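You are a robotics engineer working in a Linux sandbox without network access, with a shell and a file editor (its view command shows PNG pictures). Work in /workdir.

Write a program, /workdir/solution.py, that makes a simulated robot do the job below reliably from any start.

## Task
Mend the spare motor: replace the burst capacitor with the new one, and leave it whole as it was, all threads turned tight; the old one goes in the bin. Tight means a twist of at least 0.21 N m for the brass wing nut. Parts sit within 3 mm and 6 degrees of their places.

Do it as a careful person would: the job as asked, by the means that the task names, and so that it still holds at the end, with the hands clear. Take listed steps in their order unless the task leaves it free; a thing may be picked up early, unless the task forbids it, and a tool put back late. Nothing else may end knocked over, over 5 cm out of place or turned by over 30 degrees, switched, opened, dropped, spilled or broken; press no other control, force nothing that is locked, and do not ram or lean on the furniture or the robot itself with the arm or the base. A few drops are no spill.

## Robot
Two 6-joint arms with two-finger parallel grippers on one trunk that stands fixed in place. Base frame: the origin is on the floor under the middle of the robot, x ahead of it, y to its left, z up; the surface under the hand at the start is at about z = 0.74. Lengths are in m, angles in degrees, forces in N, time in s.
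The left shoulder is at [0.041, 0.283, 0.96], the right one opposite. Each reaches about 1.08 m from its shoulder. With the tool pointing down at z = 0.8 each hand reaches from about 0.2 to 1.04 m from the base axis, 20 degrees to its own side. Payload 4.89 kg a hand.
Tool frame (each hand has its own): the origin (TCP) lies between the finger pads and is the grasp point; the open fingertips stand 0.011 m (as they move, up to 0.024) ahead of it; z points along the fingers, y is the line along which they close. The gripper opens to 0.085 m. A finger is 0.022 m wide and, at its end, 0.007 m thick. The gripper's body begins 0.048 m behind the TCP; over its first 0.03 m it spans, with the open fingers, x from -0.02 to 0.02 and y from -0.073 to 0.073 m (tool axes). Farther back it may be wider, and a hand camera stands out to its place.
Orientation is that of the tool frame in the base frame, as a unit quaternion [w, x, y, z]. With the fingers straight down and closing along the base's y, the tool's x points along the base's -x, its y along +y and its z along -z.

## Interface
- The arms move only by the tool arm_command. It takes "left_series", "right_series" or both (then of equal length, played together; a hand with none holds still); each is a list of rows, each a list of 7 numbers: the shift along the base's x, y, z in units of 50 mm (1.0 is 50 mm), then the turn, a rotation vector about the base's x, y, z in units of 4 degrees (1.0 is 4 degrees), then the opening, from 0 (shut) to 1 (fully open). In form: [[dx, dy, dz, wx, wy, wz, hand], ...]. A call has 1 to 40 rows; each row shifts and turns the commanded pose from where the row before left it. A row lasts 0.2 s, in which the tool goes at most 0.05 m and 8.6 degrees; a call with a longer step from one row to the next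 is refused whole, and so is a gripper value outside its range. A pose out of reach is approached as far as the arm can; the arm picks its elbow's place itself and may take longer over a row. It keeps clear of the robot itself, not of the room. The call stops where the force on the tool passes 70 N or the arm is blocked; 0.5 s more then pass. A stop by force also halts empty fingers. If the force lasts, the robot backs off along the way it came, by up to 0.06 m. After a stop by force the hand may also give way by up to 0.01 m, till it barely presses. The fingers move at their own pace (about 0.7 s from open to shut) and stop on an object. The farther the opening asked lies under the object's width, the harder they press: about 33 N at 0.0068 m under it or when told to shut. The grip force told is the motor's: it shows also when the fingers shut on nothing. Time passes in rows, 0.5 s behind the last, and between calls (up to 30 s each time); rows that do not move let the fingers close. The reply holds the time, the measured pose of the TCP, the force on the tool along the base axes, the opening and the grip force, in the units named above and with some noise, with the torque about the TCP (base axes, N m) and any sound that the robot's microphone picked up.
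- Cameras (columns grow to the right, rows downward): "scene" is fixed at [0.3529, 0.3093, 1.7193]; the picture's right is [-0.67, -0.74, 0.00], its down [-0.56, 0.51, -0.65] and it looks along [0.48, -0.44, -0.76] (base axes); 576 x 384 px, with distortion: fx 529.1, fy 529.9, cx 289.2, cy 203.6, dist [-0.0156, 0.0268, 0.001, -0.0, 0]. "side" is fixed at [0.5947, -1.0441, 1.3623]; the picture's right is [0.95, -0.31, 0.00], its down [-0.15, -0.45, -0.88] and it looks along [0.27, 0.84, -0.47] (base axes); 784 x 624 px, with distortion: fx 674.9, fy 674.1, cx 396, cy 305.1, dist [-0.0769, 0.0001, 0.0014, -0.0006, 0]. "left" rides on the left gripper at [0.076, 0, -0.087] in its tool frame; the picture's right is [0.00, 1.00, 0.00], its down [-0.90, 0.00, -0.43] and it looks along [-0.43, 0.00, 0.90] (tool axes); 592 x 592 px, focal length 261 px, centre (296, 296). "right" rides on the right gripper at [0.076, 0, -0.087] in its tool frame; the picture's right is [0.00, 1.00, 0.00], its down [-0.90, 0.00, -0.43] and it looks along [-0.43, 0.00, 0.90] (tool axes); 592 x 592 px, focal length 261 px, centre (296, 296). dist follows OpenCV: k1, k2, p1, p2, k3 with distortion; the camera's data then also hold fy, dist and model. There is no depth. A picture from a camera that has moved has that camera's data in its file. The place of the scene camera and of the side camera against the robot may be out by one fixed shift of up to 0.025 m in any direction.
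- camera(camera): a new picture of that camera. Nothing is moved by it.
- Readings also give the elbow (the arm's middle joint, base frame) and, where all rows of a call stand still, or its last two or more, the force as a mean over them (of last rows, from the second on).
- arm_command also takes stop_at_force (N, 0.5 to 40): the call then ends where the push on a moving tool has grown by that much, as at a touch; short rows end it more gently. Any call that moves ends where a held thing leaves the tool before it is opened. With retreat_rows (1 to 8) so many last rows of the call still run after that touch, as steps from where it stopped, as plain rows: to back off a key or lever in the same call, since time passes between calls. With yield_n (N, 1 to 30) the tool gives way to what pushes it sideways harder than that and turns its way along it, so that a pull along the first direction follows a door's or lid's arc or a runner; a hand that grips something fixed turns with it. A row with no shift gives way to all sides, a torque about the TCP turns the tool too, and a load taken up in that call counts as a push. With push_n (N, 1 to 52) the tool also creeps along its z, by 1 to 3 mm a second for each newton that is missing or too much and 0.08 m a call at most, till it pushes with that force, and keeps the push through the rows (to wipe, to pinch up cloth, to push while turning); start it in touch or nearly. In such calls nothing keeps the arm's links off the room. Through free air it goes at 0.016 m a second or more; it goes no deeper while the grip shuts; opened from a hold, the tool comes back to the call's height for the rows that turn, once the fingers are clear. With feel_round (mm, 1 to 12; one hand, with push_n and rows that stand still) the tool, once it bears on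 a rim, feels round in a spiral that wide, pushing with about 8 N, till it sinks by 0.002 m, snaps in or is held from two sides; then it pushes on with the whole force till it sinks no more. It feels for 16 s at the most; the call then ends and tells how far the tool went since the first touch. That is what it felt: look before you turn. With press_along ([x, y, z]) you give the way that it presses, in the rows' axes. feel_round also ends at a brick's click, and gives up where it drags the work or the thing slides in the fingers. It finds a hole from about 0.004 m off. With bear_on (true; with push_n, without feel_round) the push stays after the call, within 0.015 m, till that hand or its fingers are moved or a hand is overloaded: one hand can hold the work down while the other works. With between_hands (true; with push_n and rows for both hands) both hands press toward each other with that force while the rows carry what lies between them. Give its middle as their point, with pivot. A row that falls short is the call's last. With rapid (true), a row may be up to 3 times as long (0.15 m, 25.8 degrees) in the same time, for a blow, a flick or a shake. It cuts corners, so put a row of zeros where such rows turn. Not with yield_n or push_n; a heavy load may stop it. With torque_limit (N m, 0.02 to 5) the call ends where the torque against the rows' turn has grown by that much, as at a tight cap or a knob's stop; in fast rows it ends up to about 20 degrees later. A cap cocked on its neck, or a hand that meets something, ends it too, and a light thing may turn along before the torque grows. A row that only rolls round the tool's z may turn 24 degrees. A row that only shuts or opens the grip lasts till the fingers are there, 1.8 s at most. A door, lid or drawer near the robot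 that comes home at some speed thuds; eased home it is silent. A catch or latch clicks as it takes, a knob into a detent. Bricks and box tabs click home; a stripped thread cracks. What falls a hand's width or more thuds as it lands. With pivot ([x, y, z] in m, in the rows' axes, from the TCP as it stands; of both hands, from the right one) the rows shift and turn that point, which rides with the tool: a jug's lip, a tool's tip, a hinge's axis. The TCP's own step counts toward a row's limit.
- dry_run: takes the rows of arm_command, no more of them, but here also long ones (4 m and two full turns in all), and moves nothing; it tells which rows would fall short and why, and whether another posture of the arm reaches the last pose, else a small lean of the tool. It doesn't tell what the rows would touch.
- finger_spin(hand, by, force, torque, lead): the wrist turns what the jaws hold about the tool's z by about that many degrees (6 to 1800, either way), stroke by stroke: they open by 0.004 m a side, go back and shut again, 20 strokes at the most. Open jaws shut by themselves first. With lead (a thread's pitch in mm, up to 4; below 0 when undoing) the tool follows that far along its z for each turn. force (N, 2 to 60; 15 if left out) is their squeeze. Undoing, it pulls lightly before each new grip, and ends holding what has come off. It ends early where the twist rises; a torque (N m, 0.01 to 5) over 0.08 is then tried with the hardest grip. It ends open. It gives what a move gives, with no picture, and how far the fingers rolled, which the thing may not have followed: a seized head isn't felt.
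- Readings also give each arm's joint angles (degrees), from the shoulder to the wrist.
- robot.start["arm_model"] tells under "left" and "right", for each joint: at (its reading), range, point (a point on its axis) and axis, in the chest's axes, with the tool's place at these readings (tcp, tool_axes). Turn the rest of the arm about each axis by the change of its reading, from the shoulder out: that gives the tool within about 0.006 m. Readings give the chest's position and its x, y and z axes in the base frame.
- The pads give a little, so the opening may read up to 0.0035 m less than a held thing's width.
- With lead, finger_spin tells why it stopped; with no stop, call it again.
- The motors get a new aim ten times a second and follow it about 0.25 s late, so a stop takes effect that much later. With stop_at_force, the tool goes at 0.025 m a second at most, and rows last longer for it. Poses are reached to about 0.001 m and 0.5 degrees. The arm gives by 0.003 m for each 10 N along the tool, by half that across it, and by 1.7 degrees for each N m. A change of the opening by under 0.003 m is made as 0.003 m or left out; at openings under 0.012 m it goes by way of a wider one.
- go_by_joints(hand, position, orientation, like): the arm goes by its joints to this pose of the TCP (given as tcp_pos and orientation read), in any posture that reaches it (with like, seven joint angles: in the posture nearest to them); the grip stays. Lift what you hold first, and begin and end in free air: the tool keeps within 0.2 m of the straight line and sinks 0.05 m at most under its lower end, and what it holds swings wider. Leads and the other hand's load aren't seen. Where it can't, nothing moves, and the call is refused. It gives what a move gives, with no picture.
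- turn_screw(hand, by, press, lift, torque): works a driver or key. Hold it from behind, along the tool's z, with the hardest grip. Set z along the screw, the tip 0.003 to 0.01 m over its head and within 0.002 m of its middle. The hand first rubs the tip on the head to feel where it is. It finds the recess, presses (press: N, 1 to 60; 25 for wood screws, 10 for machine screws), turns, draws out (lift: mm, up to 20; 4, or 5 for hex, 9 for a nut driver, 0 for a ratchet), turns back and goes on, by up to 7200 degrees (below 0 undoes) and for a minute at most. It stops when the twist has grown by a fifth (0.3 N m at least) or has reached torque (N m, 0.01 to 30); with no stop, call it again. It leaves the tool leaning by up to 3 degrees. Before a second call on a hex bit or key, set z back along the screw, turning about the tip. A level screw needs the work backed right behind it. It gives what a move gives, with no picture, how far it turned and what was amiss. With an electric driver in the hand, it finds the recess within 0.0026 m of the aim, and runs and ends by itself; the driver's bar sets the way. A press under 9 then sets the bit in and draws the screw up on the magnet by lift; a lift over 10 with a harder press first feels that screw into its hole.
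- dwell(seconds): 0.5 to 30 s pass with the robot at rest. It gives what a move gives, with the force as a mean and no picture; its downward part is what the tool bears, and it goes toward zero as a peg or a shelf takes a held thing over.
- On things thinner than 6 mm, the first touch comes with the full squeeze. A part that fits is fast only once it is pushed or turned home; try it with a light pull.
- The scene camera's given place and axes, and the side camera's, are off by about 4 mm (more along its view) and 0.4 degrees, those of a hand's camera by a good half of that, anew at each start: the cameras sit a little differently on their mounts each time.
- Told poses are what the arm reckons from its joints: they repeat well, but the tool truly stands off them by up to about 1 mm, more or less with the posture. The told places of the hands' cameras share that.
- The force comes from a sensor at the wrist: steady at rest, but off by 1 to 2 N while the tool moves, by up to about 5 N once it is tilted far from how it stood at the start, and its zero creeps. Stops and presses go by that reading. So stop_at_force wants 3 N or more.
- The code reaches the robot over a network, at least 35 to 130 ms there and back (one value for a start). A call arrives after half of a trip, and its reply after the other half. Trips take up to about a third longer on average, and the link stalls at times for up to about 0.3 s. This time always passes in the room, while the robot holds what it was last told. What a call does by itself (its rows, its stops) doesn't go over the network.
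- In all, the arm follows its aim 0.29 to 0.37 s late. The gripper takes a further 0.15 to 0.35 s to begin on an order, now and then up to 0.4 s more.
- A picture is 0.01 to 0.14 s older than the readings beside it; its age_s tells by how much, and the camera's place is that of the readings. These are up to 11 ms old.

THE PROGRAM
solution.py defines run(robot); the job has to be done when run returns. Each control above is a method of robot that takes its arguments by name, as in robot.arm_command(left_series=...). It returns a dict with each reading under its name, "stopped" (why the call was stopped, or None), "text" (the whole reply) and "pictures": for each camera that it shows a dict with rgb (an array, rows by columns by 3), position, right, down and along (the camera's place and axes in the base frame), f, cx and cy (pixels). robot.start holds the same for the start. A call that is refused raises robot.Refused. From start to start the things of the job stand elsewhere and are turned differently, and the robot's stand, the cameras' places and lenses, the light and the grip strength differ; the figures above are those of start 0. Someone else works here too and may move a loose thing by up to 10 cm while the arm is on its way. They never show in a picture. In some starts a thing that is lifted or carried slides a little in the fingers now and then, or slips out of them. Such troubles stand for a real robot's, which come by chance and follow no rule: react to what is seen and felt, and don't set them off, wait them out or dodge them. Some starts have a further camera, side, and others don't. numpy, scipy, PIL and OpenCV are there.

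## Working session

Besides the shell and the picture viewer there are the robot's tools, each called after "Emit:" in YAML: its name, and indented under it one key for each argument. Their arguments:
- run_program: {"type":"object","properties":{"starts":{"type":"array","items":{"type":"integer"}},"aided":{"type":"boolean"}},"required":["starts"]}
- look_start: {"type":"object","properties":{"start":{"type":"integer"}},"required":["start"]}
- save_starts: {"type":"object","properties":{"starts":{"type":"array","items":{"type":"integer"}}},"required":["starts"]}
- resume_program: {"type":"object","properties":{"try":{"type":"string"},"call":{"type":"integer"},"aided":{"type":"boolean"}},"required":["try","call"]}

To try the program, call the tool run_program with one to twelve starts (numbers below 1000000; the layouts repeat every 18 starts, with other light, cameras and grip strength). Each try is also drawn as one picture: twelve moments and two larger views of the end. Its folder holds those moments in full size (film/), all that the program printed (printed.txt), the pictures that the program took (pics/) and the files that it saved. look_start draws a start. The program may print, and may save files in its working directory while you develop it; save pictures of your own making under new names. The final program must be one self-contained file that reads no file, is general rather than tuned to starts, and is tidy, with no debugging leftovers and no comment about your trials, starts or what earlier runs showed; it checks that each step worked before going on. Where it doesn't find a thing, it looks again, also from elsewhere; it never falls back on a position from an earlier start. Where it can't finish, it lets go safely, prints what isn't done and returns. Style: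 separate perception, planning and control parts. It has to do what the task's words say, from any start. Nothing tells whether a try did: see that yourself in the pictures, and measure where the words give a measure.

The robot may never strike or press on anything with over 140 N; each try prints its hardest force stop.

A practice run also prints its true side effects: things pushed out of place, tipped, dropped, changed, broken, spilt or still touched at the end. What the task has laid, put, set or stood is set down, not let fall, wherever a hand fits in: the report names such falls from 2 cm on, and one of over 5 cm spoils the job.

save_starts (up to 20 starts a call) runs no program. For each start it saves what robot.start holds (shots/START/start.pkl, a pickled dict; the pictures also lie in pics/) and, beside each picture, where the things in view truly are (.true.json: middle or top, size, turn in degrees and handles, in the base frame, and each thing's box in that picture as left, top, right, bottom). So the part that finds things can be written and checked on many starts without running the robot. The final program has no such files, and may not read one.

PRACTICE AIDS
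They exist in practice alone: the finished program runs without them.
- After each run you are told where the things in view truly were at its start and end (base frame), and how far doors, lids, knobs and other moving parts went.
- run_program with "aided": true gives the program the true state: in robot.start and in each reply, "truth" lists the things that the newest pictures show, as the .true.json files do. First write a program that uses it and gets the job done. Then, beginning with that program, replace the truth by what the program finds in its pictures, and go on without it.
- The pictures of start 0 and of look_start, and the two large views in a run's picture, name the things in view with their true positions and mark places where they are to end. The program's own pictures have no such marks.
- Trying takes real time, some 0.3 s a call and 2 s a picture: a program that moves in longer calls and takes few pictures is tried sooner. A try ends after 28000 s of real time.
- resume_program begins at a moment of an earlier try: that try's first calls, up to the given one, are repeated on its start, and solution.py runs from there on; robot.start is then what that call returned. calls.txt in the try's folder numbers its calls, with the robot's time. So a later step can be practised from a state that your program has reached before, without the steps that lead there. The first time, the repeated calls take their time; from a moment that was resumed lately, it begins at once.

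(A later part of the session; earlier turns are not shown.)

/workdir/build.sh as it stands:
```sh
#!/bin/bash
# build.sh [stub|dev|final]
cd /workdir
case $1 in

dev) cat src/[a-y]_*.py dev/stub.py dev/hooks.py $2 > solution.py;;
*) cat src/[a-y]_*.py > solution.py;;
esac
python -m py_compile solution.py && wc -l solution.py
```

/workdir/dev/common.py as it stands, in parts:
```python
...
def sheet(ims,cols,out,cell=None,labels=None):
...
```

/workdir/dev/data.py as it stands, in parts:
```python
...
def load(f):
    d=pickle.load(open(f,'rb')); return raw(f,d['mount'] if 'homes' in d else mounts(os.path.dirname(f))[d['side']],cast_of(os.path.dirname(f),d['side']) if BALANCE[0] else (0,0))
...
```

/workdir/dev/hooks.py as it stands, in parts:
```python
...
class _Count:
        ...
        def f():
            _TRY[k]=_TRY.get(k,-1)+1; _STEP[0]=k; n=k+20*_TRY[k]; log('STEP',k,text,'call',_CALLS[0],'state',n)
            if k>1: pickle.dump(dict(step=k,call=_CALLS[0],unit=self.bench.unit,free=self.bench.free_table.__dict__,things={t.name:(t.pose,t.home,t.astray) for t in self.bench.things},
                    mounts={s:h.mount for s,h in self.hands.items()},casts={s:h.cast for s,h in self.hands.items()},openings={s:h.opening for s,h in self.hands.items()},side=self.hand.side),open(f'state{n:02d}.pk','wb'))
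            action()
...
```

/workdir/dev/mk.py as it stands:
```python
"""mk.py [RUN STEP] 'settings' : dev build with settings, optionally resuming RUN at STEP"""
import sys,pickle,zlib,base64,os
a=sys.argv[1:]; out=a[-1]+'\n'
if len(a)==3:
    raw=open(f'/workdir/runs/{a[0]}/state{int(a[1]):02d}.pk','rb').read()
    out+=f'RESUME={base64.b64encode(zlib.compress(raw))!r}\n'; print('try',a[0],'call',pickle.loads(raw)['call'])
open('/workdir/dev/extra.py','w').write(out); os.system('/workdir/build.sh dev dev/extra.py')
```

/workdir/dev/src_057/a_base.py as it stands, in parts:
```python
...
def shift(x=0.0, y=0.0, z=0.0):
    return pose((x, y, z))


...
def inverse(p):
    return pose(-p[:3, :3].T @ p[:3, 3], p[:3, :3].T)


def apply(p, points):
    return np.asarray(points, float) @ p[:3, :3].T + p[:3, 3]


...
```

View /workdir/v/a.png

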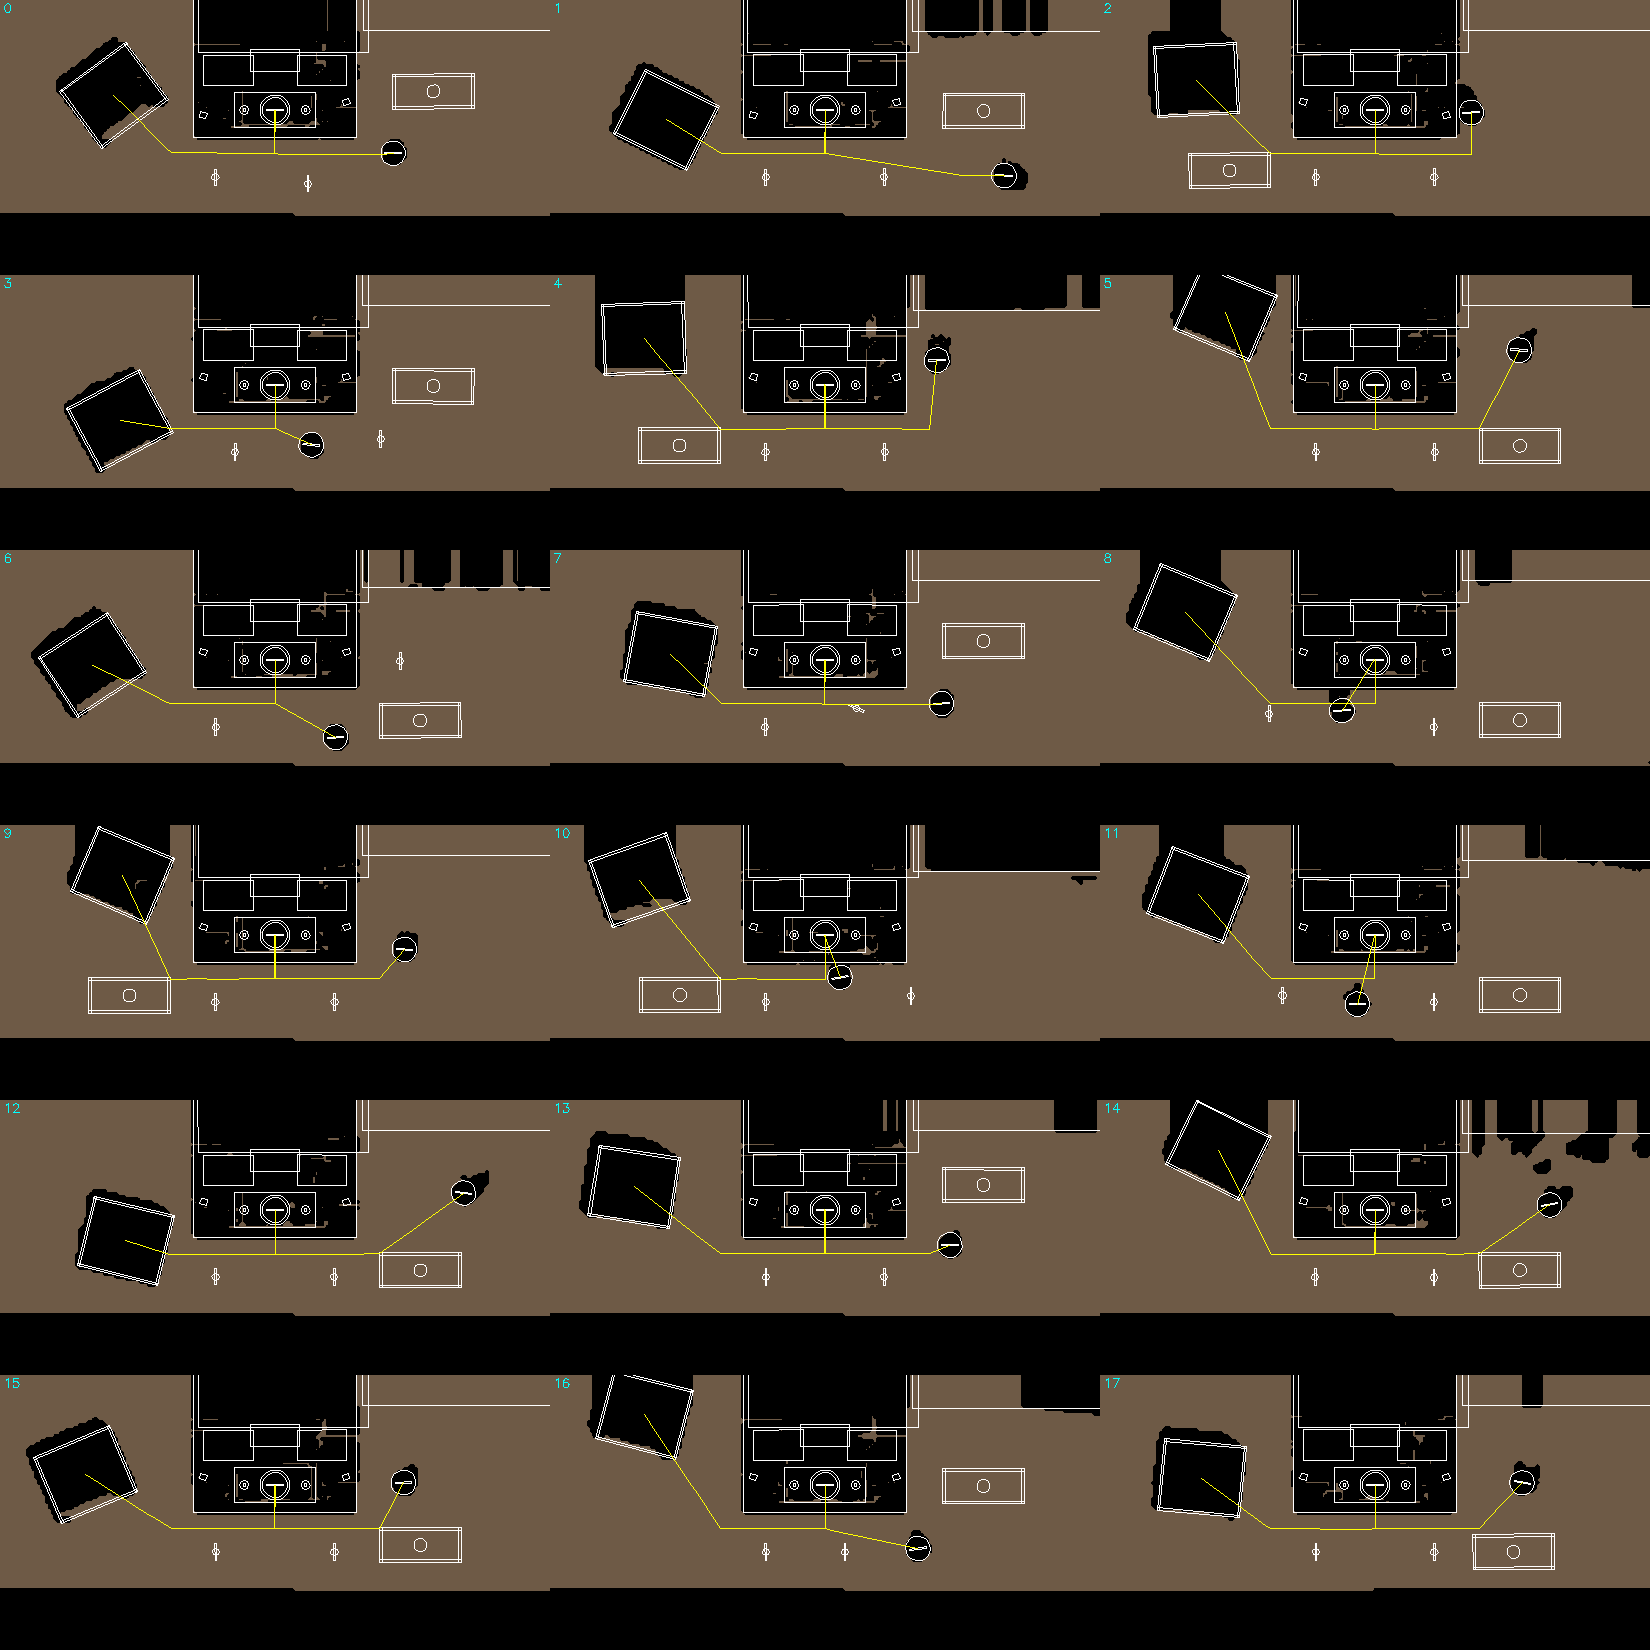

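```bash
cd /workdir && sed -n 1,100p src/a_base.py; ./build.sh final; python -m pyflakes solution.py 2>&1 | head; awk 'length>130' solution.py | wc -l
```

```text
"""Replace the motor's start capacitor.

The job: take off two wing nuts, the hood and two push-on terminals, stand the burst
capacitor in the bin, seat the new one, and put everything back in reverse order.

Perception fits edge models of the parts to the hand cameras' pictures, planning picks
hands, grasps and free places, and control makes the guarded moves.
Lengths are in metres, angles in degrees; a pose is a 4 x 4 matrix in the base frame.
"""
import functools
import itertools
from collections import namedtuple

import cv2
import numpy as np
from scipy import ndimage
from scipy.spatial import ConvexHull
from scipy.spatial.transform import Rotation

MM = 0.001


class Trouble(Exception):
    """A step did not work out."""


# ======================================================================================
# Poses
# ======================================================================================

def pose(xyz=(0, 0, 0), rot=None):
    result = np.eye(4)
    result[:3, 3] = xyz
    if rot is not None:
        result[:3, :3] = rot
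    return result


def shift(x=0.0, y=0.0, z=0.0):
    return pose((x, y, z))


def spin(x=0.0, y=0.0, z=0.0):
    """The turn by this rotation vector."""
    return pose(rot=Rotation.from_rotvec([x, y, z], degrees=True).as_matrix())


def inverse(p):
    return pose(-p[:3, :3].T @ p[:3, 3], p[:3, :3].T)


def apply(p, points):
    return np.asarray(points, float) @ p[:3, :3].T + p[:3, 3]


def place(p):
    return p[:3, 3].copy()


def heading(p):
    """Where the pose's x axis points, seen from above."""
    return np.degrees(np.arctan2(p[1, 0] - p[0, 1], p[0, 0] + p[1, 1]))


def tilt(p):
    return np.degrees(np.arccos(np.clip(p[2, 2], -1, 1)))


def tipping_axis(p):
    """The axis, in a pose's own frame, about which it is tipped from upright."""
    axis = np.cross(p[2, :3], (0, 0, 1))
    return axis / (np.linalg.norm(axis) + 1e-12)


def upright(xyz, yaw=0.0):
    return pose(xyz) @ spin(z=yaw)


def raised(p, height):
    return shift(z=height) @ p


def wrap(angle, period=360.0):
    return (angle + period / 2) % period - period / 2


def gap(a, b):
    """Distance and angle between two poses."""
    turn = Rotation.from_matrix(a[:3, :3].T @ b[:3, :3]).magnitude()
    return np.linalg.norm(a[:3, 3] - b[:3, 3]), np.degrees(turn)


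FINGERS_DOWN = spin(y=180)


# ======================================================================================
# The parts
# ======================================================================================
# Each part's frame lies in the middle of its foot. The unit's frame lies on the table
# under the capacitor, with x toward the motor; a fitted part's x points the same way.
2128 solution.py
python3.13: No module named pyflakes
3
```

Emit:
run_program:
  starts: [104,105,106,107,108,109,110,111,112,113,114,115]

```text
start 104: the program ran to its end; ended at 1991 s after 691 calls; force stops 0; side effects: none; picture: runs/060_start104/film.png
truly, at the start (base frame, m): new capacitor middle [0.816, -0.417, 0.789], turned 102.0 degrees; green terminal hood middle [0.805, -0.1, 0.881], turned -90.0 degrees; brass wing nut middle [0.805, -0.044, 0.9], turned -90.0 degrees; brass wing nut middle [0.805, -0.156, 0.9], turned -90.0 degrees; burst capacitor middle [0.803, -0.1, 0.813], turned -90.0 degrees; scrap tray top [0.913, 0.186, 0.744], turned -116.0 degrees
truly, at the end (base frame, m): new capacitor middle [0.803, -0.1, 0.813], turned -90.0 degrees; green terminal hood middle [0.805, -0.099, 0.881], turned -90.0 degrees; brass wing nut middle [0.805, -0.044, 0.9], turned 80.0 degrees; brass wing nut middle [0.805, -0.156, 0.9], turned -108.0 degrees; burst capacitor middle [0.913, 0.185, 0.793], turned -91.0 degrees; scrap tray top [0.913, 0.186, 0.744], turned -116.0 degrees

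start 105: the program ran to its end; ended at 1411 s after 551 calls; force stops 0; side effects: none; picture: runs/060_start105/film.png
truly, at the start (base frame, m): new capacitor middle [0.86, -0.283, 0.789], turned 135.0 degrees; green terminal hood middle [0.855, -0.05, 0.881], turned -90.0 degrees; brass wing nut middle [0.855, 0.006, 0.9], turned -90.0 degrees; brass wing nut middle [0.855, -0.106, 0.9], turned -90.0 degrees; burst capacitor middle [0.853, -0.05, 0.813], turned -90.0 degrees; scrap tray top [0.873, 0.293, 0.744], turned -67.0 degrees
truly, at the end (base frame, m): new capacitor middle [0.853, -0.05, 0.813], turned -90.0 degrees; green terminal hood middle [0.856, -0.05, 0.881], turned -90.0 degrees; brass wing nut middle [0.855, 0.006, 0.9], turned 42.0 degrees; brass wing nut middle [0.855, -0.106, 0.9], turned -107.0 degrees; burst capacitor middle [0.873, 0.293, 0.793], turned -90.0 degrees; scrap tray top [0.873, 0.293, 0.744], turned -67.0 degrees

start 106: the program ran to its end; ended at 1428 s after 540 calls; force stops 0; side effects: none; picture: runs/060_start106/film.png
truly, at the start (base frame, m): new capacitor middle [0.691, -0.169, 0.789], turned 101.0 degrees; green terminal hood middle [0.805, 0.0, 0.881], turned -90.0 degrees; brass wing nut middle [0.805, 0.056, 0.9], turned -90.0 degrees; brass wing nut middle [0.805, -0.056, 0.9], turned -90.0 degrees; burst capacitor middle [0.803, 0.0, 0.813], turned -90.0 degrees; scrap tray top [0.932, 0.327, 0.744], turned -105.0 degrees
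truly, at the end (base frame, m): new capacitor middle [0.803, 0.0, 0.813], turned -90.0 degrees; green terminal hood middle [0.805, 0.0, 0.881], turned -90.0 degrees; brass wing nut middle [0.805, 0.056, 0.9], turned 49.0 degrees; brass wing nut middle [0.805, -0.056, 0.9], turned -98.0 degrees; burst capacitor middle [0.931, 0.326, 0.793], turned -90.0 degrees; scrap tray top [0.932, 0.327, 0.744], turned -105.0 degrees

start 107: the program ran to its end; ended at 1434 s after 552 calls; force stops 0; side effects: none; picture: runs/060_start107/film.png
truly, at the start (base frame, m): new capacitor middle [0.855, -0.218, 0.789], turned -103.0 degrees; green terminal hood middle [0.855, 0.05, 0.881], turned -90.0 degrees; brass wing nut middle [0.855, 0.106, 0.9], turned -90.0 degrees; brass wing nut middle [0.855, -0.006, 0.9], turned -90.0 degrees; burst capacitor middle [0.853, 0.05, 0.813], turned -90.0 degrees; scrap tray top [0.868, 0.364, 0.744], turned -96.0 degrees
truly, at the end (base frame, m): new capacitor middle [0.853, 0.05, 0.813], turned -91.0 degrees; green terminal hood middle [0.855, 0.05, 0.881], turned -90.0 degrees; brass wing nut middle [0.855, 0.106, 0.9], turned 52.0 degrees; brass wing nut middle [0.855, -0.006, 0.9], turned 82.0 degrees; burst capacitor middle [0.868, 0.364, 0.793], turned -90.0 degrees; scrap tray top [0.868, 0.364, 0.744], turned -96.0 degrees

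start 108: the program ran to its end; ended at 1386 s after 546 calls; force stops 0; side effects: none; picture: runs/060_start108/film.png
truly, at the start (base frame, m): new capacitor middle [0.775, -0.314, 0.789], turned -133.0 degrees; green terminal hood middle [0.855, -0.1, 0.881], turned -90.0 degrees; brass wing nut middle [0.855, -0.044, 0.9], turned -90.0 degrees; brass wing nut middle [0.855, -0.156, 0.9], turned -90.0 degrees; burst capacitor middle [0.853, -0.1, 0.813], turned -90.0 degrees; scrap tray top [0.88, 0.193, 0.744], turned -54.0 degrees; bin middle [0.88, 0.193, 0.765], turned -54.0 degrees
truly, at the end (base frame, m): new capacitor middle [0.853, -0.1, 0.813], turned -90.0 degrees; green terminal hood middle [0.855, -0.1, 0.881], turned -90.0 degrees; brass wing nut middle [0.855, -0.044, 0.9], turned -100.0 degrees; brass wing nut middle [0.855, -0.156, 0.9], turned -110.0 degrees; burst capacitor middle [0.88, 0.193, 0.793], turned -42.0 degrees; scrap tray top [0.88, 0.193, 0.744], turned -54.0 degrees

start 109: the program ran to its end; ended at 1419 s after 553 calls; force stops 0; side effects: none; picture: runs/060_start109/film.png
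truly, at the start (base frame, m): new capacitor middle [0.736, -0.424, 0.789], turned 159.0 degrees; green terminal hood middle [0.855, -0.1, 0.881], turned -90.0 degrees; brass wing nut middle [0.855, -0.044, 0.9], turned -90.0 degrees; brass wing nut middle [0.855, -0.156, 0.9], turned -90.0 degrees; burst capacitor middle [0.853, -0.1, 0.813], turned -90.0 degrees; scrap tray top [0.835, 0.188, 0.744], turned -117.0 degrees
truly, at the end (base frame, m): new capacitor middle [0.853, -0.1, 0.813], turned -90.0 degrees; green terminal hood middle [0.855, -0.1, 0.881], turned -90.0 degrees; brass wing nut middle [0.855, -0.044, 0.9], turned -105.0 degrees; brass wing nut middle [0.855, -0.156, 0.9], turned -107.0 degrees; burst capacitor middle [0.835, 0.188, 0.793], turned -91.0 degrees; scrap tray top [0.835, 0.188, 0.744], turned -117.0 degrees

start 110: the program ran to its end; ended at 1413 s after 544 calls; force stops 0; side effects: none; picture: runs/060_start110/film.png
truly, at the start (base frame, m): new capacitor middle [0.748, -0.175, 0.789], turned -61.0 degrees; green terminal hood middle [0.755, 0.0, 0.881], turned -90.0 degrees; brass wing nut middle [0.755, 0.056, 0.9], turned -90.0 degrees; brass wing nut middle [0.755, -0.056, 0.9], turned -90.0 degrees; burst capacitor middle [0.753, 0.0, 0.813], turned -90.0 degrees; scrap tray top [0.809, 0.324, 0.744], turned -87.0 degrees; green motor lead middle [0.81, -0.055, 0.829]
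truly, at the end (base frame, m): new capacitor middle [0.753, 0.0, 0.813], turned -90.0 degrees; green terminal hood middle [0.755, 0.001, 0.881], turned -90.0 degrees; brass wing nut middle [0.755, 0.056, 0.9], turned 44.0 degrees; brass wing nut middle [0.755, -0.056, 0.9], turned -101.0 degrees; burst capacitor middle [0.807, 0.323, 0.793], turned -90.0 degrees; scrap tray top [0.809, 0.324, 0.744], turned -87.0 degrees

start 111: the program ran to its end; ended at 1434 s after 550 calls; force stops 0; side effects: none; picture: runs/060_start111/film.png
truly, at the start (base frame, m): new capacitor middle [0.647, -0.218, 0.789], turned 30.0 degrees; green terminal hood middle [0.755, -0.15, 0.881], turned -90.0 degrees; brass wing nut middle [0.755, -0.094, 0.9], turned -90.0 degrees; brass wing nut middle [0.755, -0.206, 0.9], turned -90.0 degrees; burst capacitor middle [0.753, -0.15, 0.813], turned -90.0 degrees; scrap tray top [0.689, 0.131, 0.744], turned -62.0 degrees
truly, at the end (base frame, m): new capacitor middle [0.753, -0.15, 0.813], turned -90.0 degrees; green terminal hood middle [0.755, -0.151, 0.881], turned -90.0 degrees; brass wing nut middle [0.755, -0.094, 0.9], turned 76.0 degrees; brass wing nut middle [0.755, -0.206, 0.9], turned -106.0 degrees; burst capacitor middle [0.687, 0.133, 0.793], turned -90.0 degrees; scrap tray top [0.689, 0.131, 0.744], turned -62.0 degrees

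start 112: the program ran to its end; ended at 1383 s after 515 calls; force stops 0; side effects: none; picture: runs/060_start112/film.png
truly, at the start (base frame, m): new capacitor middle [0.8, -0.256, 0.789], turned -29.0 degrees; green terminal hood middle [0.755, -0.05, 0.881], turned -90.0 degrees; brass wing nut middle [0.755, 0.006, 0.9], turned -90.0 degrees; brass wing nut middle [0.755, -0.106, 0.9], turned -90.0 degrees; burst capacitor middle [0.753, -0.05, 0.813], turned -90.0 degrees; scrap tray top [0.838, 0.278, 0.744], turned -89.0 degrees; green motor lead middle [0.81, -0.105, 0.829]
truly, at the end (base frame, m): new capacitor middle [0.753, -0.05, 0.813], turned -89.0 degrees; green terminal hood middle [0.756, -0.05, 0.881], turned -90.0 degrees; brass wing nut middle [0.755, 0.006, 0.9], turned 42.0 degrees; brass wing nut middle [0.755, -0.106, 0.9], turned -99.0 degrees; burst capacitor middle [0.838, 0.277, 0.793], turned -91.0 degrees; scrap tray top [0.838, 0.278, 0.744], turned -89.0 degrees

start 113: the program ran to its end; ended at 1363 s after 532 calls; force stops 0; side effects: none; picture: runs/060_start113/film.png
truly, at the start (base frame, m): new capacitor middle [0.866, -0.261, 0.789], turned -113.0 degrees; green terminal hood middle [0.805, 0.0, 0.881], turned -90.0 degrees; brass wing nut middle [0.805, 0.056, 0.9], turned -90.0 degrees; brass wing nut middle [0.805, -0.056, 0.9], turned -90.0 degrees; burst capacitor middle [0.803, 0.0, 0.813], turned -90.0 degrees; scrap tray top [0.937, 0.271, 0.744], turned -113.0 degrees
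truly, at the end (base frame, m): new capacitor middle [0.803, 0.0, 0.813], turned -90.0 degrees; green terminal hood middle [0.805, 0.0, 0.881], turned -90.0 degrees; brass wing nut middle [0.805, 0.056, 0.9], turned 48.0 degrees; brass wing nut middle [0.805, -0.056, 0.9], turned -95.0 degrees; burst capacitor middle [0.936, 0.27, 0.793], turned -90.0 degrees; scrap tray top [0.937, 0.271, 0.744], turned -113.0 degrees

start 114: the program ran to its end; ended at 1318 s after 514 calls; force stops 0; side effects: none; picture: runs/060_start114/film.png
truly, at the start (base frame, m): new capacitor middle [0.616, -0.158, 0.789], turned 143.0 degrees; green terminal hood middle [0.755, -0.05, 0.881], turned -90.0 degrees; brass wing nut middle [0.755, 0.006, 0.9], turned -90.0 degrees; brass wing nut middle [0.755, -0.106, 0.9], turned -90.0 degrees; burst capacitor middle [0.753, -0.05, 0.813], turned -90.0 degrees; scrap tray top [0.744, 0.282, 0.744], turned -57.0 degrees; black motor lead middle [0.81, 0.004, 0.829]
truly, at the end (base frame, m): new capacitor middle [0.753, -0.05, 0.813], turned -90.0 degrees; green terminal hood middle [0.755, -0.051, 0.881], turned -90.0 degrees; brass wing nut middle [0.755, 0.006, 0.9], turned 46.0 degrees; brass wing nut middle [0.755, -0.106, 0.9], turned -99.0 degrees; burst capacitor middle [0.743, 0.282, 0.793], turned -90.0 degrees; scrap tray top [0.744, 0.282, 0.744], turned -57.0 degrees

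start 115: the program ran to its end; ended at 1331 s after 538 calls; force stops 0; side effects: none; picture: runs/060_start115/film.png
truly, at the start (base frame, m): new capacitor middle [0.725, -0.314, 0.789], turned -18.0 degrees; green terminal hood middle [0.805, -0.1, 0.881], turned -90.0 degrees; brass wing nut middle [0.805, -0.044, 0.9], turned -90.0 degrees; brass wing nut middle [0.805, -0.156, 0.9], turned -90.0 degrees; burst capacitor middle [0.803, -0.1, 0.813], turned -90.0 degrees; scrap tray top [0.815, 0.179, 0.744], turned -100.0 degrees
truly, at the end (base frame, m): new capacitor middle [0.803, -0.101, 0.813], turned -91.0 degrees; green terminal hood middle [0.805, -0.1, 0.881], turned -90.0 degrees; brass wing nut middle [0.805, -0.044, 0.9], turned -102.0 degrees; brass wing nut middle [0.805, -0.156, 0.9], turned -108.0 degrees; burst capacitor middle [0.814, 0.18, 0.793], turned -90.0 degrees
```

```bash
cd /workdir && for d in runs/060_start*; do echo "$d printed: $(wc -c < $d/printed.txt) $(head -c 200 $d/printed.txt)"; done; ls runs/060_start104 runs/060_start104/film; head -c 1200 runs/060_start104/calls.txt; echo; tail -n 12 runs/060_start104/calls.txt | cut -c1-260; cmp solution.py runs/060_start104/solution.py && echo same; cp solution.py dev/final_060.py; cp -r src dev/src_060
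```

```text
runs/060_start104 printed: 0 
runs/060_start105 printed: 0 
runs/060_start106 printed: 0 
runs/060_start107 printed: 0 
runs/060_start108 printed: 0 
runs/060_start109 printed: 0 
runs/060_start110 printed: 0 
runs/060_start111 printed: 0 
runs/060_start112 printed: 0 
runs/060_start113 printed: 0 
runs/060_start114 printed: 0 
runs/060_start115 printed: 0 
runs/060_start104:
calls.txt
film
film.png
pics
printed.txt
solution.py

runs/060_start104/film:
00_0s.png
01_44s.png
02_125s.png
03_190s.png
04_305s.png
05_426s.png
06_688s.png
07_947s.png
08_1172s.png
09_1384s.png
10_1718s.png
11_1991s.png
1 2.8 s arm_command
2 4.8 s arm_command
3 4.9 s camera
4 7.8 s arm_command
5 10.6 s arm_command
6 10.7 s camera
7 13.7 s arm_command
8 14.0 s camera
9 18.2 s arm_command
10 22.4 s arm_command
11 22.5 s camera
12 31.5 s arm_command
13 38.7 s arm_command
14 38.8 s camera
15 43.6 s arm_command
16 43.7 s camera
17 47.0 s arm_command
18 47.1 s camera
19 51.0 s arm_command
20 51.1 s camera
21 53.7 s arm_command
22 53.8 s camera
23 58.3 s arm_command
24 63.7 s arm_command
25 63.8 s camera
26 66.5 s arm_command
27 66.7 s camera
28 82.4 s arm_command
29 82.5 s camera
30 87.4 s arm_command
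31 87.5 s camera
32 107.6 s arm_command
33 115.0 s arm_command
34 115.1 s camera
35 119.8 s arm_command
36 119.9 s camera
37 125.2 s arm_command
38 125.4 s camera
39 130.2 s arm_command
40 130.3 s camera
41 138.4 s arm_command
42 138.6 s camera
43 140.0 s arm_command
44 142.2 s arm_command
45 144.0 s arm_command
46 145.1 s arm_command
47 148.1 s arm_command
48 150.3 s arm_command
49 152.9 s arm_command
50 155.9 s arm_command
51 158.2 s arm_command
52 160.8 s arm_command
53 163.9 s arm_command
54 166.4 s arm_command
55 168.9 s arm_command
56 172.1 s arm_command
57 174.3 s arm_command
58 176.8 s arm_command

680 1965.7 s arm_command
681 1967.3 s arm_command
682 1968.9 s arm_command
683 1970.5 s arm_command
684 1972.2 s arm_command
685 1975.0 s arm_command
686 1976.8 s arm_command
687 1976.9 s camera
688 1981.6 s arm_command
689 1981.7 s camera
690 1985.3 s arm_command
691 1991.0 s arm_command
same
```

View /workdir/runs/060_start104/film.png

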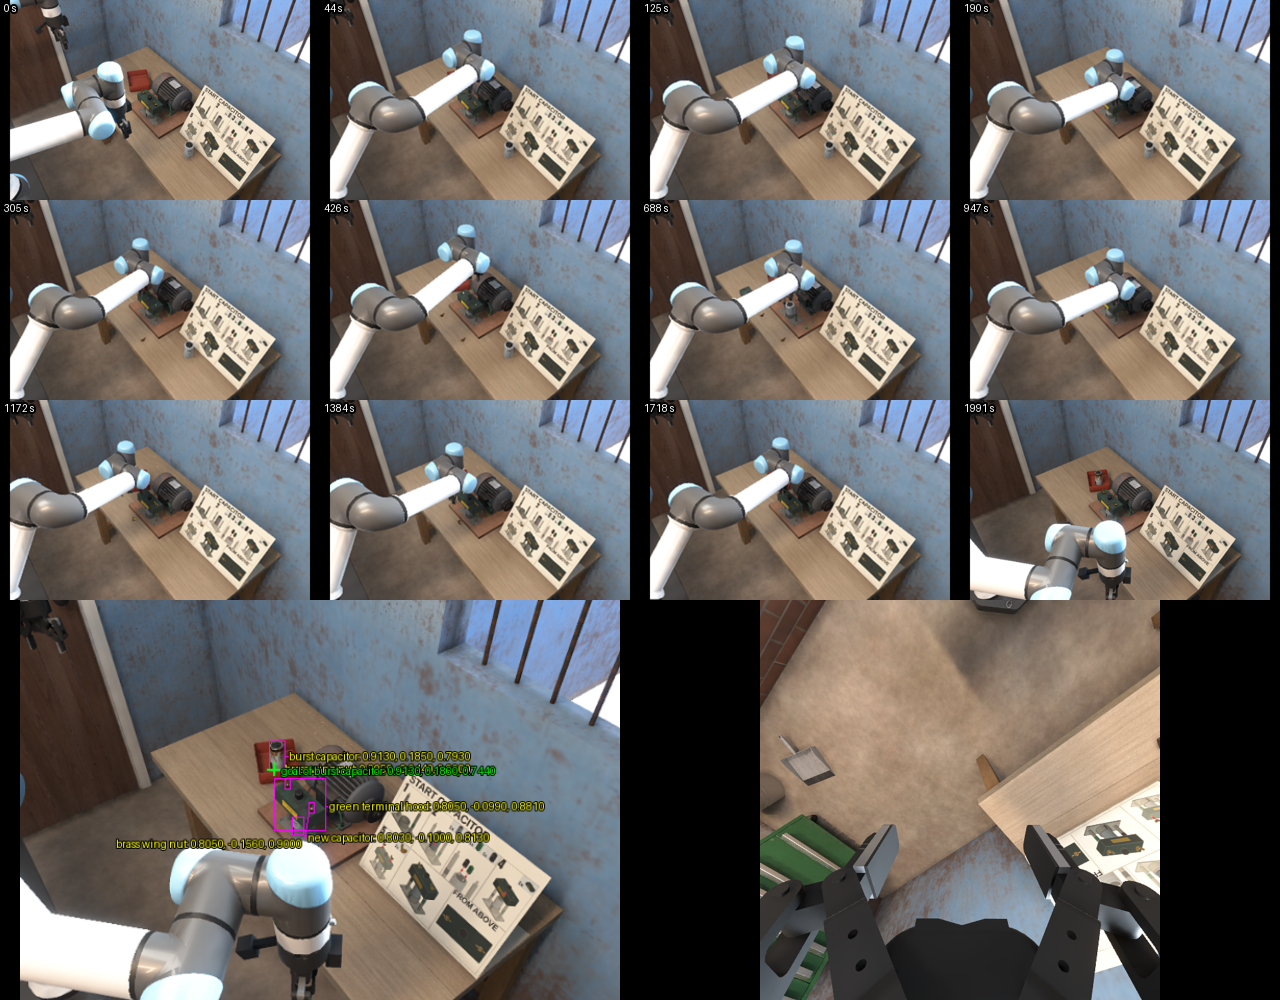

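```bash
cd /workdir && ls runs/060_start104/pics | head -5; for d in runs/060_start*; do echo -n "$(basename $d):$(grep -c camera $d/calls.txt) "; done; echo; grep camera runs/060_start104/calls.txt | awk '{printf "%s(%d) ",$1,$2}'; echo; cat > dev/t70.py <<'EOF'
exec(open('/workdir/dev/common.py').read())
run=sys.argv[1]; a,b=int(sys.argv[2]),int(sys.argv[3])
fs=sorted(f for f in glob.glob(f'/workdir/runs/{run}/pics/*') if f.endswith(('.png','.jpg')))[a:b]
ims=[cv2.resize((255*(cv2.imread(f)[90:430,126:466]/255.)**0.8).astype(np.uint8),(260,260),interpolation=cv2.INTER_AREA) for f in fs]
sheet(ims,6,'a',labels=[os.path.basename(f) for f in fs]); print(len(fs))
EOF
python dev/t70.py 060_start104 -36 1000
```

```text
000_left.json
000_left.png
000_right.json
000_right.png
000_scene.json
060_start104:115 060_start105:84 060_start106:81 060_start107:81 060_start108:81 060_start109:86 060_start110:81 060_start111:83 060_start112:76 060_start113:81 060_start114:76 060_start115:81 
3(4) 6(10) 8(14) 11(22) 14(38) 16(43) 18(47) 20(51) 22(53) 25(63) 27(66) 29(82) 31(87) 34(115) 36(119) 38(125) 40(130) 42(138) 90(257) 98(272) 100(277) 102(285) 153(413) 159(425) 161(430) 163(436) 170(457) 183(487) 198(529) 206(548) 208(552) 217(579) 222(587) 230(604) 232(609) 235(623) 237(628) 239(632) 241(636) 243(641) 245(649) 252(669) 259(683) 261(687) 263(693) 265(698) 267(706) 273(720) 283(749) 285(753) 287(761) 293(775) 300(794) 302(798) 304(802) 308(820) 316(840) 322(855) 324(859) 326(868) 328(874) 330(879) 340(899) 342(903) 344(911) 350(927) 409(1078) 411(1083) 415(1100) 417(1106) 421(1125) 431(1147) 433(1152) 435(1172) 437(1177) 440(1200) 451(1222) 453(1227) 455(1248) 457(1253) 461(1301) 467(1322) 469(1327) 471(1368) 476(1379) 478(1384) 482(1432) 490(1447) 498(1473) 500(1477) 502(1500) 514(1534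) 516(1539) 520(1574) 528(1590) 535(1607) 537(1612) 539(1630) 547(1646) 556(1672) 558(1677) 560(1684) 568(1704) 628(1862) 630(1866) 632(1872) 634(1877) 636(1884) 660(1923) 662(1928) 664(1933) 666(1938) 668(1946) 687(1976) 689(1981) 
36
```

View /workdir/v/a.png

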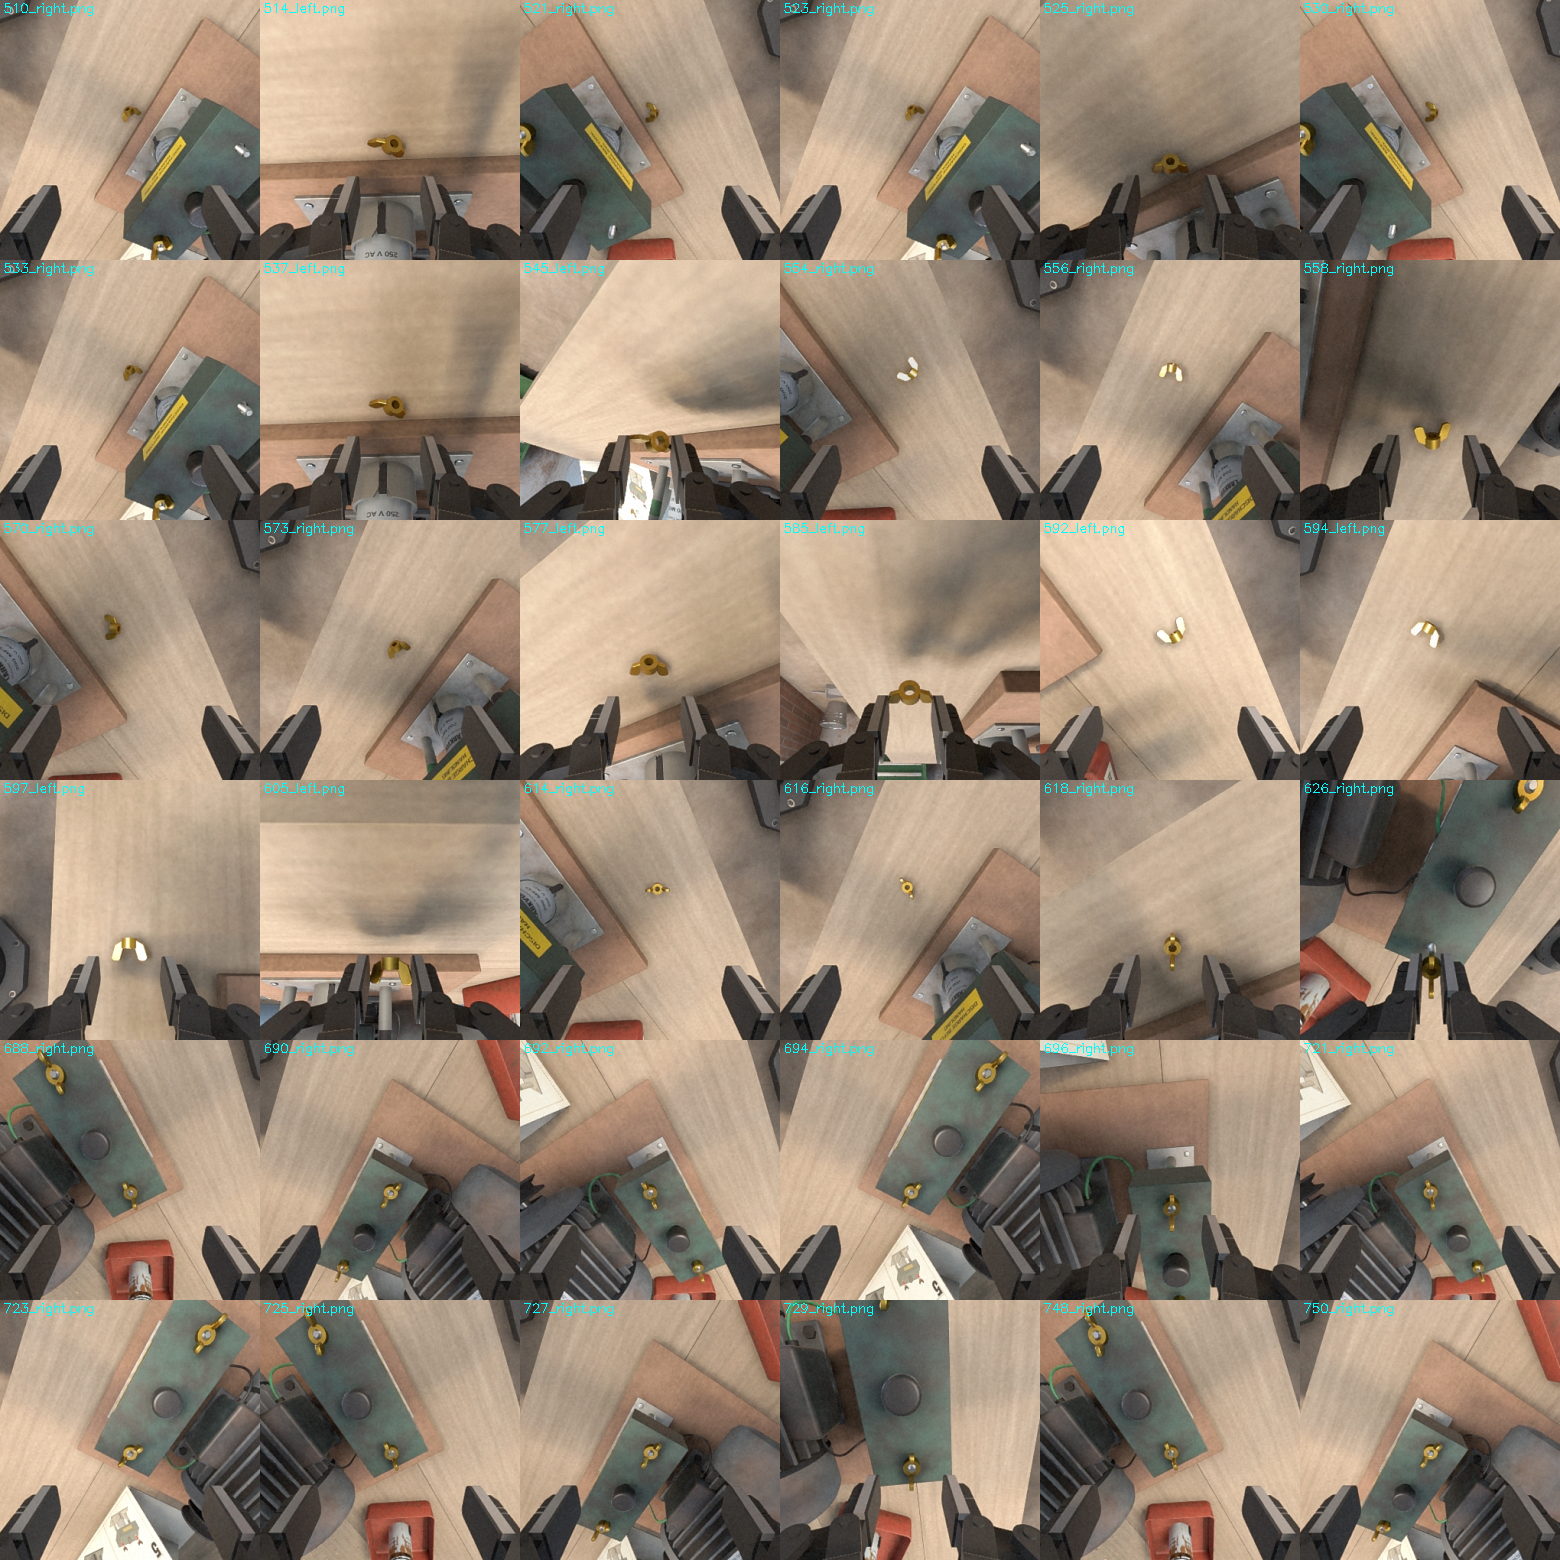

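```bash
cd /workdir && python dev/mk.py 'LAST=99'
```

```text
2274 solution.py
```

Emit:
run_program:
  starts: [104]
  aided: true

```text
start 104: the program ran to its end; ended at 1373 s after 534 calls; force stops 0; side effects: none; picture: runs/061_start104/film.png
truly, at the start (base frame, m): new capacitor middle [0.816, -0.417, 0.789], turned 102.0 degrees; green terminal hood middle [0.805, -0.1, 0.881], turned -90.0 degrees; brass wing nut middle [0.805, -0.044, 0.9], turned -90.0 degrees; brass wing nut middle [0.805, -0.156, 0.9], turned -90.0 degrees; burst capacitor middle [0.803, -0.1, 0.813], turned -90.0 degrees; scrap tray top [0.913, 0.186, 0.744], turned -116.0 degrees
truly, at the end (base frame, m): new capacitor middle [0.803, -0.1, 0.813], turned -90.0 degrees; green terminal hood middle [0.805, -0.1, 0.881], turned -90.0 degrees; brass wing nut middle [0.805, -0.044, 0.9], turned -100.0 degrees; brass wing nut middle [0.805, -0.156, 0.9], turned 76.0 degrees; burst capacitor middle [0.912, 0.185, 0.793], turned -92.0 degrees; scrap tray top [0.913, 0.186, 0.744], turned -116.0 degrees
```

```bash
cd /workdir && sed -n 419,442p runs/060_start104/calls.txt | tr '\n' ';'; echo; grep -c TROUBLE runs/061_start104/log.txt; awk '/STEP 13/{f=1} f' runs/061_start104/log.txt | head -18 | cut -c1-150; python - <<'EOF'
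exec(open('/workdir/dev/common.py').read())
import glob,json
d=pickle.load(open('/workdir/runs/061_start104/state13.pk','rb')); print(d['side'],d['openings'])
fs=sorted(glob.glob('/workdir/runs/060_start104/pics/*.json'))
for f in fs[-50:-40]:
    j=json.load(open(f)); p=np.array(j['position']); a=np.array(j['along']); print(os.path.basename(f),p.round(3),apply(inverse(d['unit']),p+a*(0.745-p[2])/a[2]).round(3))
EOF
```

```text
419 1122.8 s arm_command;420 1125.2 s arm_command;421 1125.3 s camera;422 1126.8 s arm_command;423 1128.9 s arm_command;424 1130.3 s arm_command;425 1132.1 s arm_command;426 1134.5 s arm_command;427 1139.9 s arm_command;428 1141.5 s arm_command;429 1144.2 s arm_command;430 1147.7 s arm_command;431 1147.7 s camera;432 1152.4 s arm_command;433 1152.5 s camera;434 1172.3 s arm_command;435 1172.4 s camera;436 1177.1 s arm_command;437 1177.2 s camera;438 1198.0 s arm_command;439 1200.2 s arm_command;440 1200.2 s camera;441 1201.7 s arm_command;442 1203.9 s arm_command;
0
STEP 13 tighten the left wing nut call 397 state 13
1045 r fit_nut>make_ready>examine>examine>sightings>views_of>use_nearest>use>withdraw>travel p=[ 454.3 -633.7 1120. ] e=[-0.5  0.1  0.1] yaw=-40.0 lea
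1054 l fit_nut>make_ready>examine>examine>sightings>views_of>travel p=[699.8  35.7 862.7] e=[ 0.1  0.6 -0. ] yaw=59.8 lean=[0.1 0.5] F=[0.4, -0.2, 0.1
1055 l fit_nut>make_ready>examine>examine>sightings>views_of>travel p=[699.6  35.6 851.6] e=[-0.1  0.5  0.6] yaw=59.8 lean=[0.1 0.5] F=[0.8, -0.6, 0.0
  LOOK 066_l_fit_nut-sightings left wing nut [([0.684, 0.008, 0.749], 180.0, 0), ([0.805, -0.156, 0.9], 85.0, 0)]
1061 l fit_nut>make_ready>examine>examine>sightings>views_of>travel p=[699.6 -17.9 851.5] e=[-0.1  1.1  0.5] yaw=-59.8 lean=[ 0.4 -0.2] F=[0.6, -0.5, 
  LOOK 067_l_fit_nut-sightings left wing nut [([0.684, 0.008, 0.749], 180.0, 0), ([0.805, -0.156, 0.9], 85.0, 0)]
  find left wing nut (0.015, 0.015) [684.1   7.9 740.6] y-0.3 t0 [0.65, 0.65, 0.65, 0.28] 0.4s ERR [ 0.1 -0.1  0.6] -0.3
1068 l fit_nut>take>grip>use>withdraw>travel p=[ 455.1  635.5 1119.8] e=[ 0.3  1.5 -0.1] yaw=40.1 lean=[-0.   0.1] F=[0.5, -0.9, -0.6] Mz=-0.03 w=84.8
1078 r fit_nut>take>grip>travel p=[683.1   7.4 867.4] e=[-1.  -0.5 -1. ] yaw=-0.6 lean=[0.  0.1] F=[-0.8, 0.0, 0.2] Mz=0.01 w=40.3   
1080 r fit_nut>take>grip>travel p=[683.1   7.2 795.6] e=[-1.  -0.7 -1. ] yaw=-0.6 lean=[0.  0.2] F=[-1.9, 1.0, 0.6] Mz=0.0 w=40.3   
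  LOOK 068_r_fit_nut-grip left wing nut [([0.684, 0.008, 0.749], 180.0, 0), ([0.805, -0.156, 0.9], 85.0, 0)]
  adjusted left wing nut [685.1   8.3 740.6] y-0.3 t0 [0.72] 0.1s ERR [1.1 0.3 0.6] -0.3
1082 r fit_nut>take>grip p=[683.6   8.  785.1] e=[-1.5 -0.3 -1.5] yaw=-0.6 lean=[0.  0.2] F=[0.0, 1.2, 1.1] Mz=-0.01 w=40.3   
1084 r fit_nut>take>grip>creep p=[684.2   7.8 765.6] e=[-0.9 -0.5 -1. ] yaw=-0.6 lean=[0.  0.2] F=[-1.4, 1.2, 0.6] Mz=-0.01 w=40.3   
1085 r fit_nut>take>grip>creep p=[684.7   8.4 766.7] e=[-0.4  0.1  0.1] yaw=-0.2 lean=[-0.  -0.3] F=[-1.3, 1.1, 0.6] Mz=0.0 w=40.3   
1087 r fit_nut>take>grip>set_jaws p=[684.7   8.4 766.7] e=[-0.4  0.1  0.1] yaw=-0.2 lean=[-0.  -0.3] F=[-1.4, 1.3, 0.6] Mz=0.0 w=12.7   
1090 r fit_nut>insert>lift p=[684.4   8.3 786.9] e=[-0.7  0.   0.3] yaw=-0.2 lean=[-0.  -0.3] F=[-0.5, 0.9, 0.0] Mz=-0.01 w=12.7 h=-131.5  
right {'left': 0.085, 'right': 0.085}
397_right.json [ 0.83 -0.23  1.03] [-0.02  0.    0.  ]
459_right.json [ 0.76 -0.23  1.07] [0.04 0.01 0.  ]
461_right.json [ 0.76 -0.09  1.07] [ 0.04 -0.12  0.  ]
465_left.json [ 0.66 -0.03  0.94] [-0.1   0.15  0.  ]
467_left.json [0.66 0.05 0.94] [-0.1   0.07  0.  ]
472_right.json [0.61 0.01 0.88] [-0.13  0.11  0.  ]
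482_right.json [ 0.7  -0.07  1.01] [-0.04  0.14  0.  ]
484_right.json [0.7  0.04 1.01] [-0.04  0.03  0.  ]
487_right.json [ 0.69 -0.11  1.02] [-0.05  0.1   0.  ]
489_right.json [0.69 0.   1.02] [-0.05 -0.01  0.  ]
```

```bash
cd /workdir && python - <<'EOF'
exec(open('/workdir/dev/common.py').read())
d=pickle.load(open('/workdir/runs/061_start104/state13.pk','rb'))
p,h,a=d['things']['left wing nut']; d['things']['left wing nut']=(d['unit']@shift(-0.06,0.05,0),h,True); d['call']=429; d['openings']['right']=0.0
pickle.dump(d,open('/workdir/runs/060_start104/state13.pk','wb'))
EOF
python dev/mk.py 060_start104 13 'LAST=13'
```

```text
2275 solution.py
try 060_start104 call 429
```

Emit:
resume_program:
  try: "060_start104"
  call: 429
  aided: true

```text
start 104: the program ran to its end; ended at 1451 s after 114 calls; force stops 0; side effects: none; picture: runs/062_start104/film.png
truly, at the start (base frame, m): new capacitor middle [0.816, -0.417, 0.789], turned 102.0 degrees; green terminal hood middle [0.805, -0.1, 0.881], turned -90.0 degrees; brass wing nut middle [0.805, -0.044, 0.9], turned -90.0 degrees; brass wing nut middle [0.805, -0.156, 0.9], turned -90.0 degrees; burst capacitor middle [0.803, -0.1, 0.813], turned -90.0 degrees; scrap tray top [0.913, 0.186, 0.744], turned -116.0 degrees
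truly, at the end (base frame, m): new capacitor middle [0.803, -0.1, 0.813], turned -90.0 degrees; green terminal hood middle [0.805, -0.099, 0.881], turned -90.0 degrees; brass wing nut middle [0.805, -0.044, 0.9], turned 80.0 degrees; brass wing nut middle [0.805, -0.156, 0.9], turned -94.0 degrees; burst capacitor middle [0.913, 0.185, 0.793], turned -91.0 degrees; scrap tray top [0.913, 0.186, 0.744], turned -116.0 degrees
```

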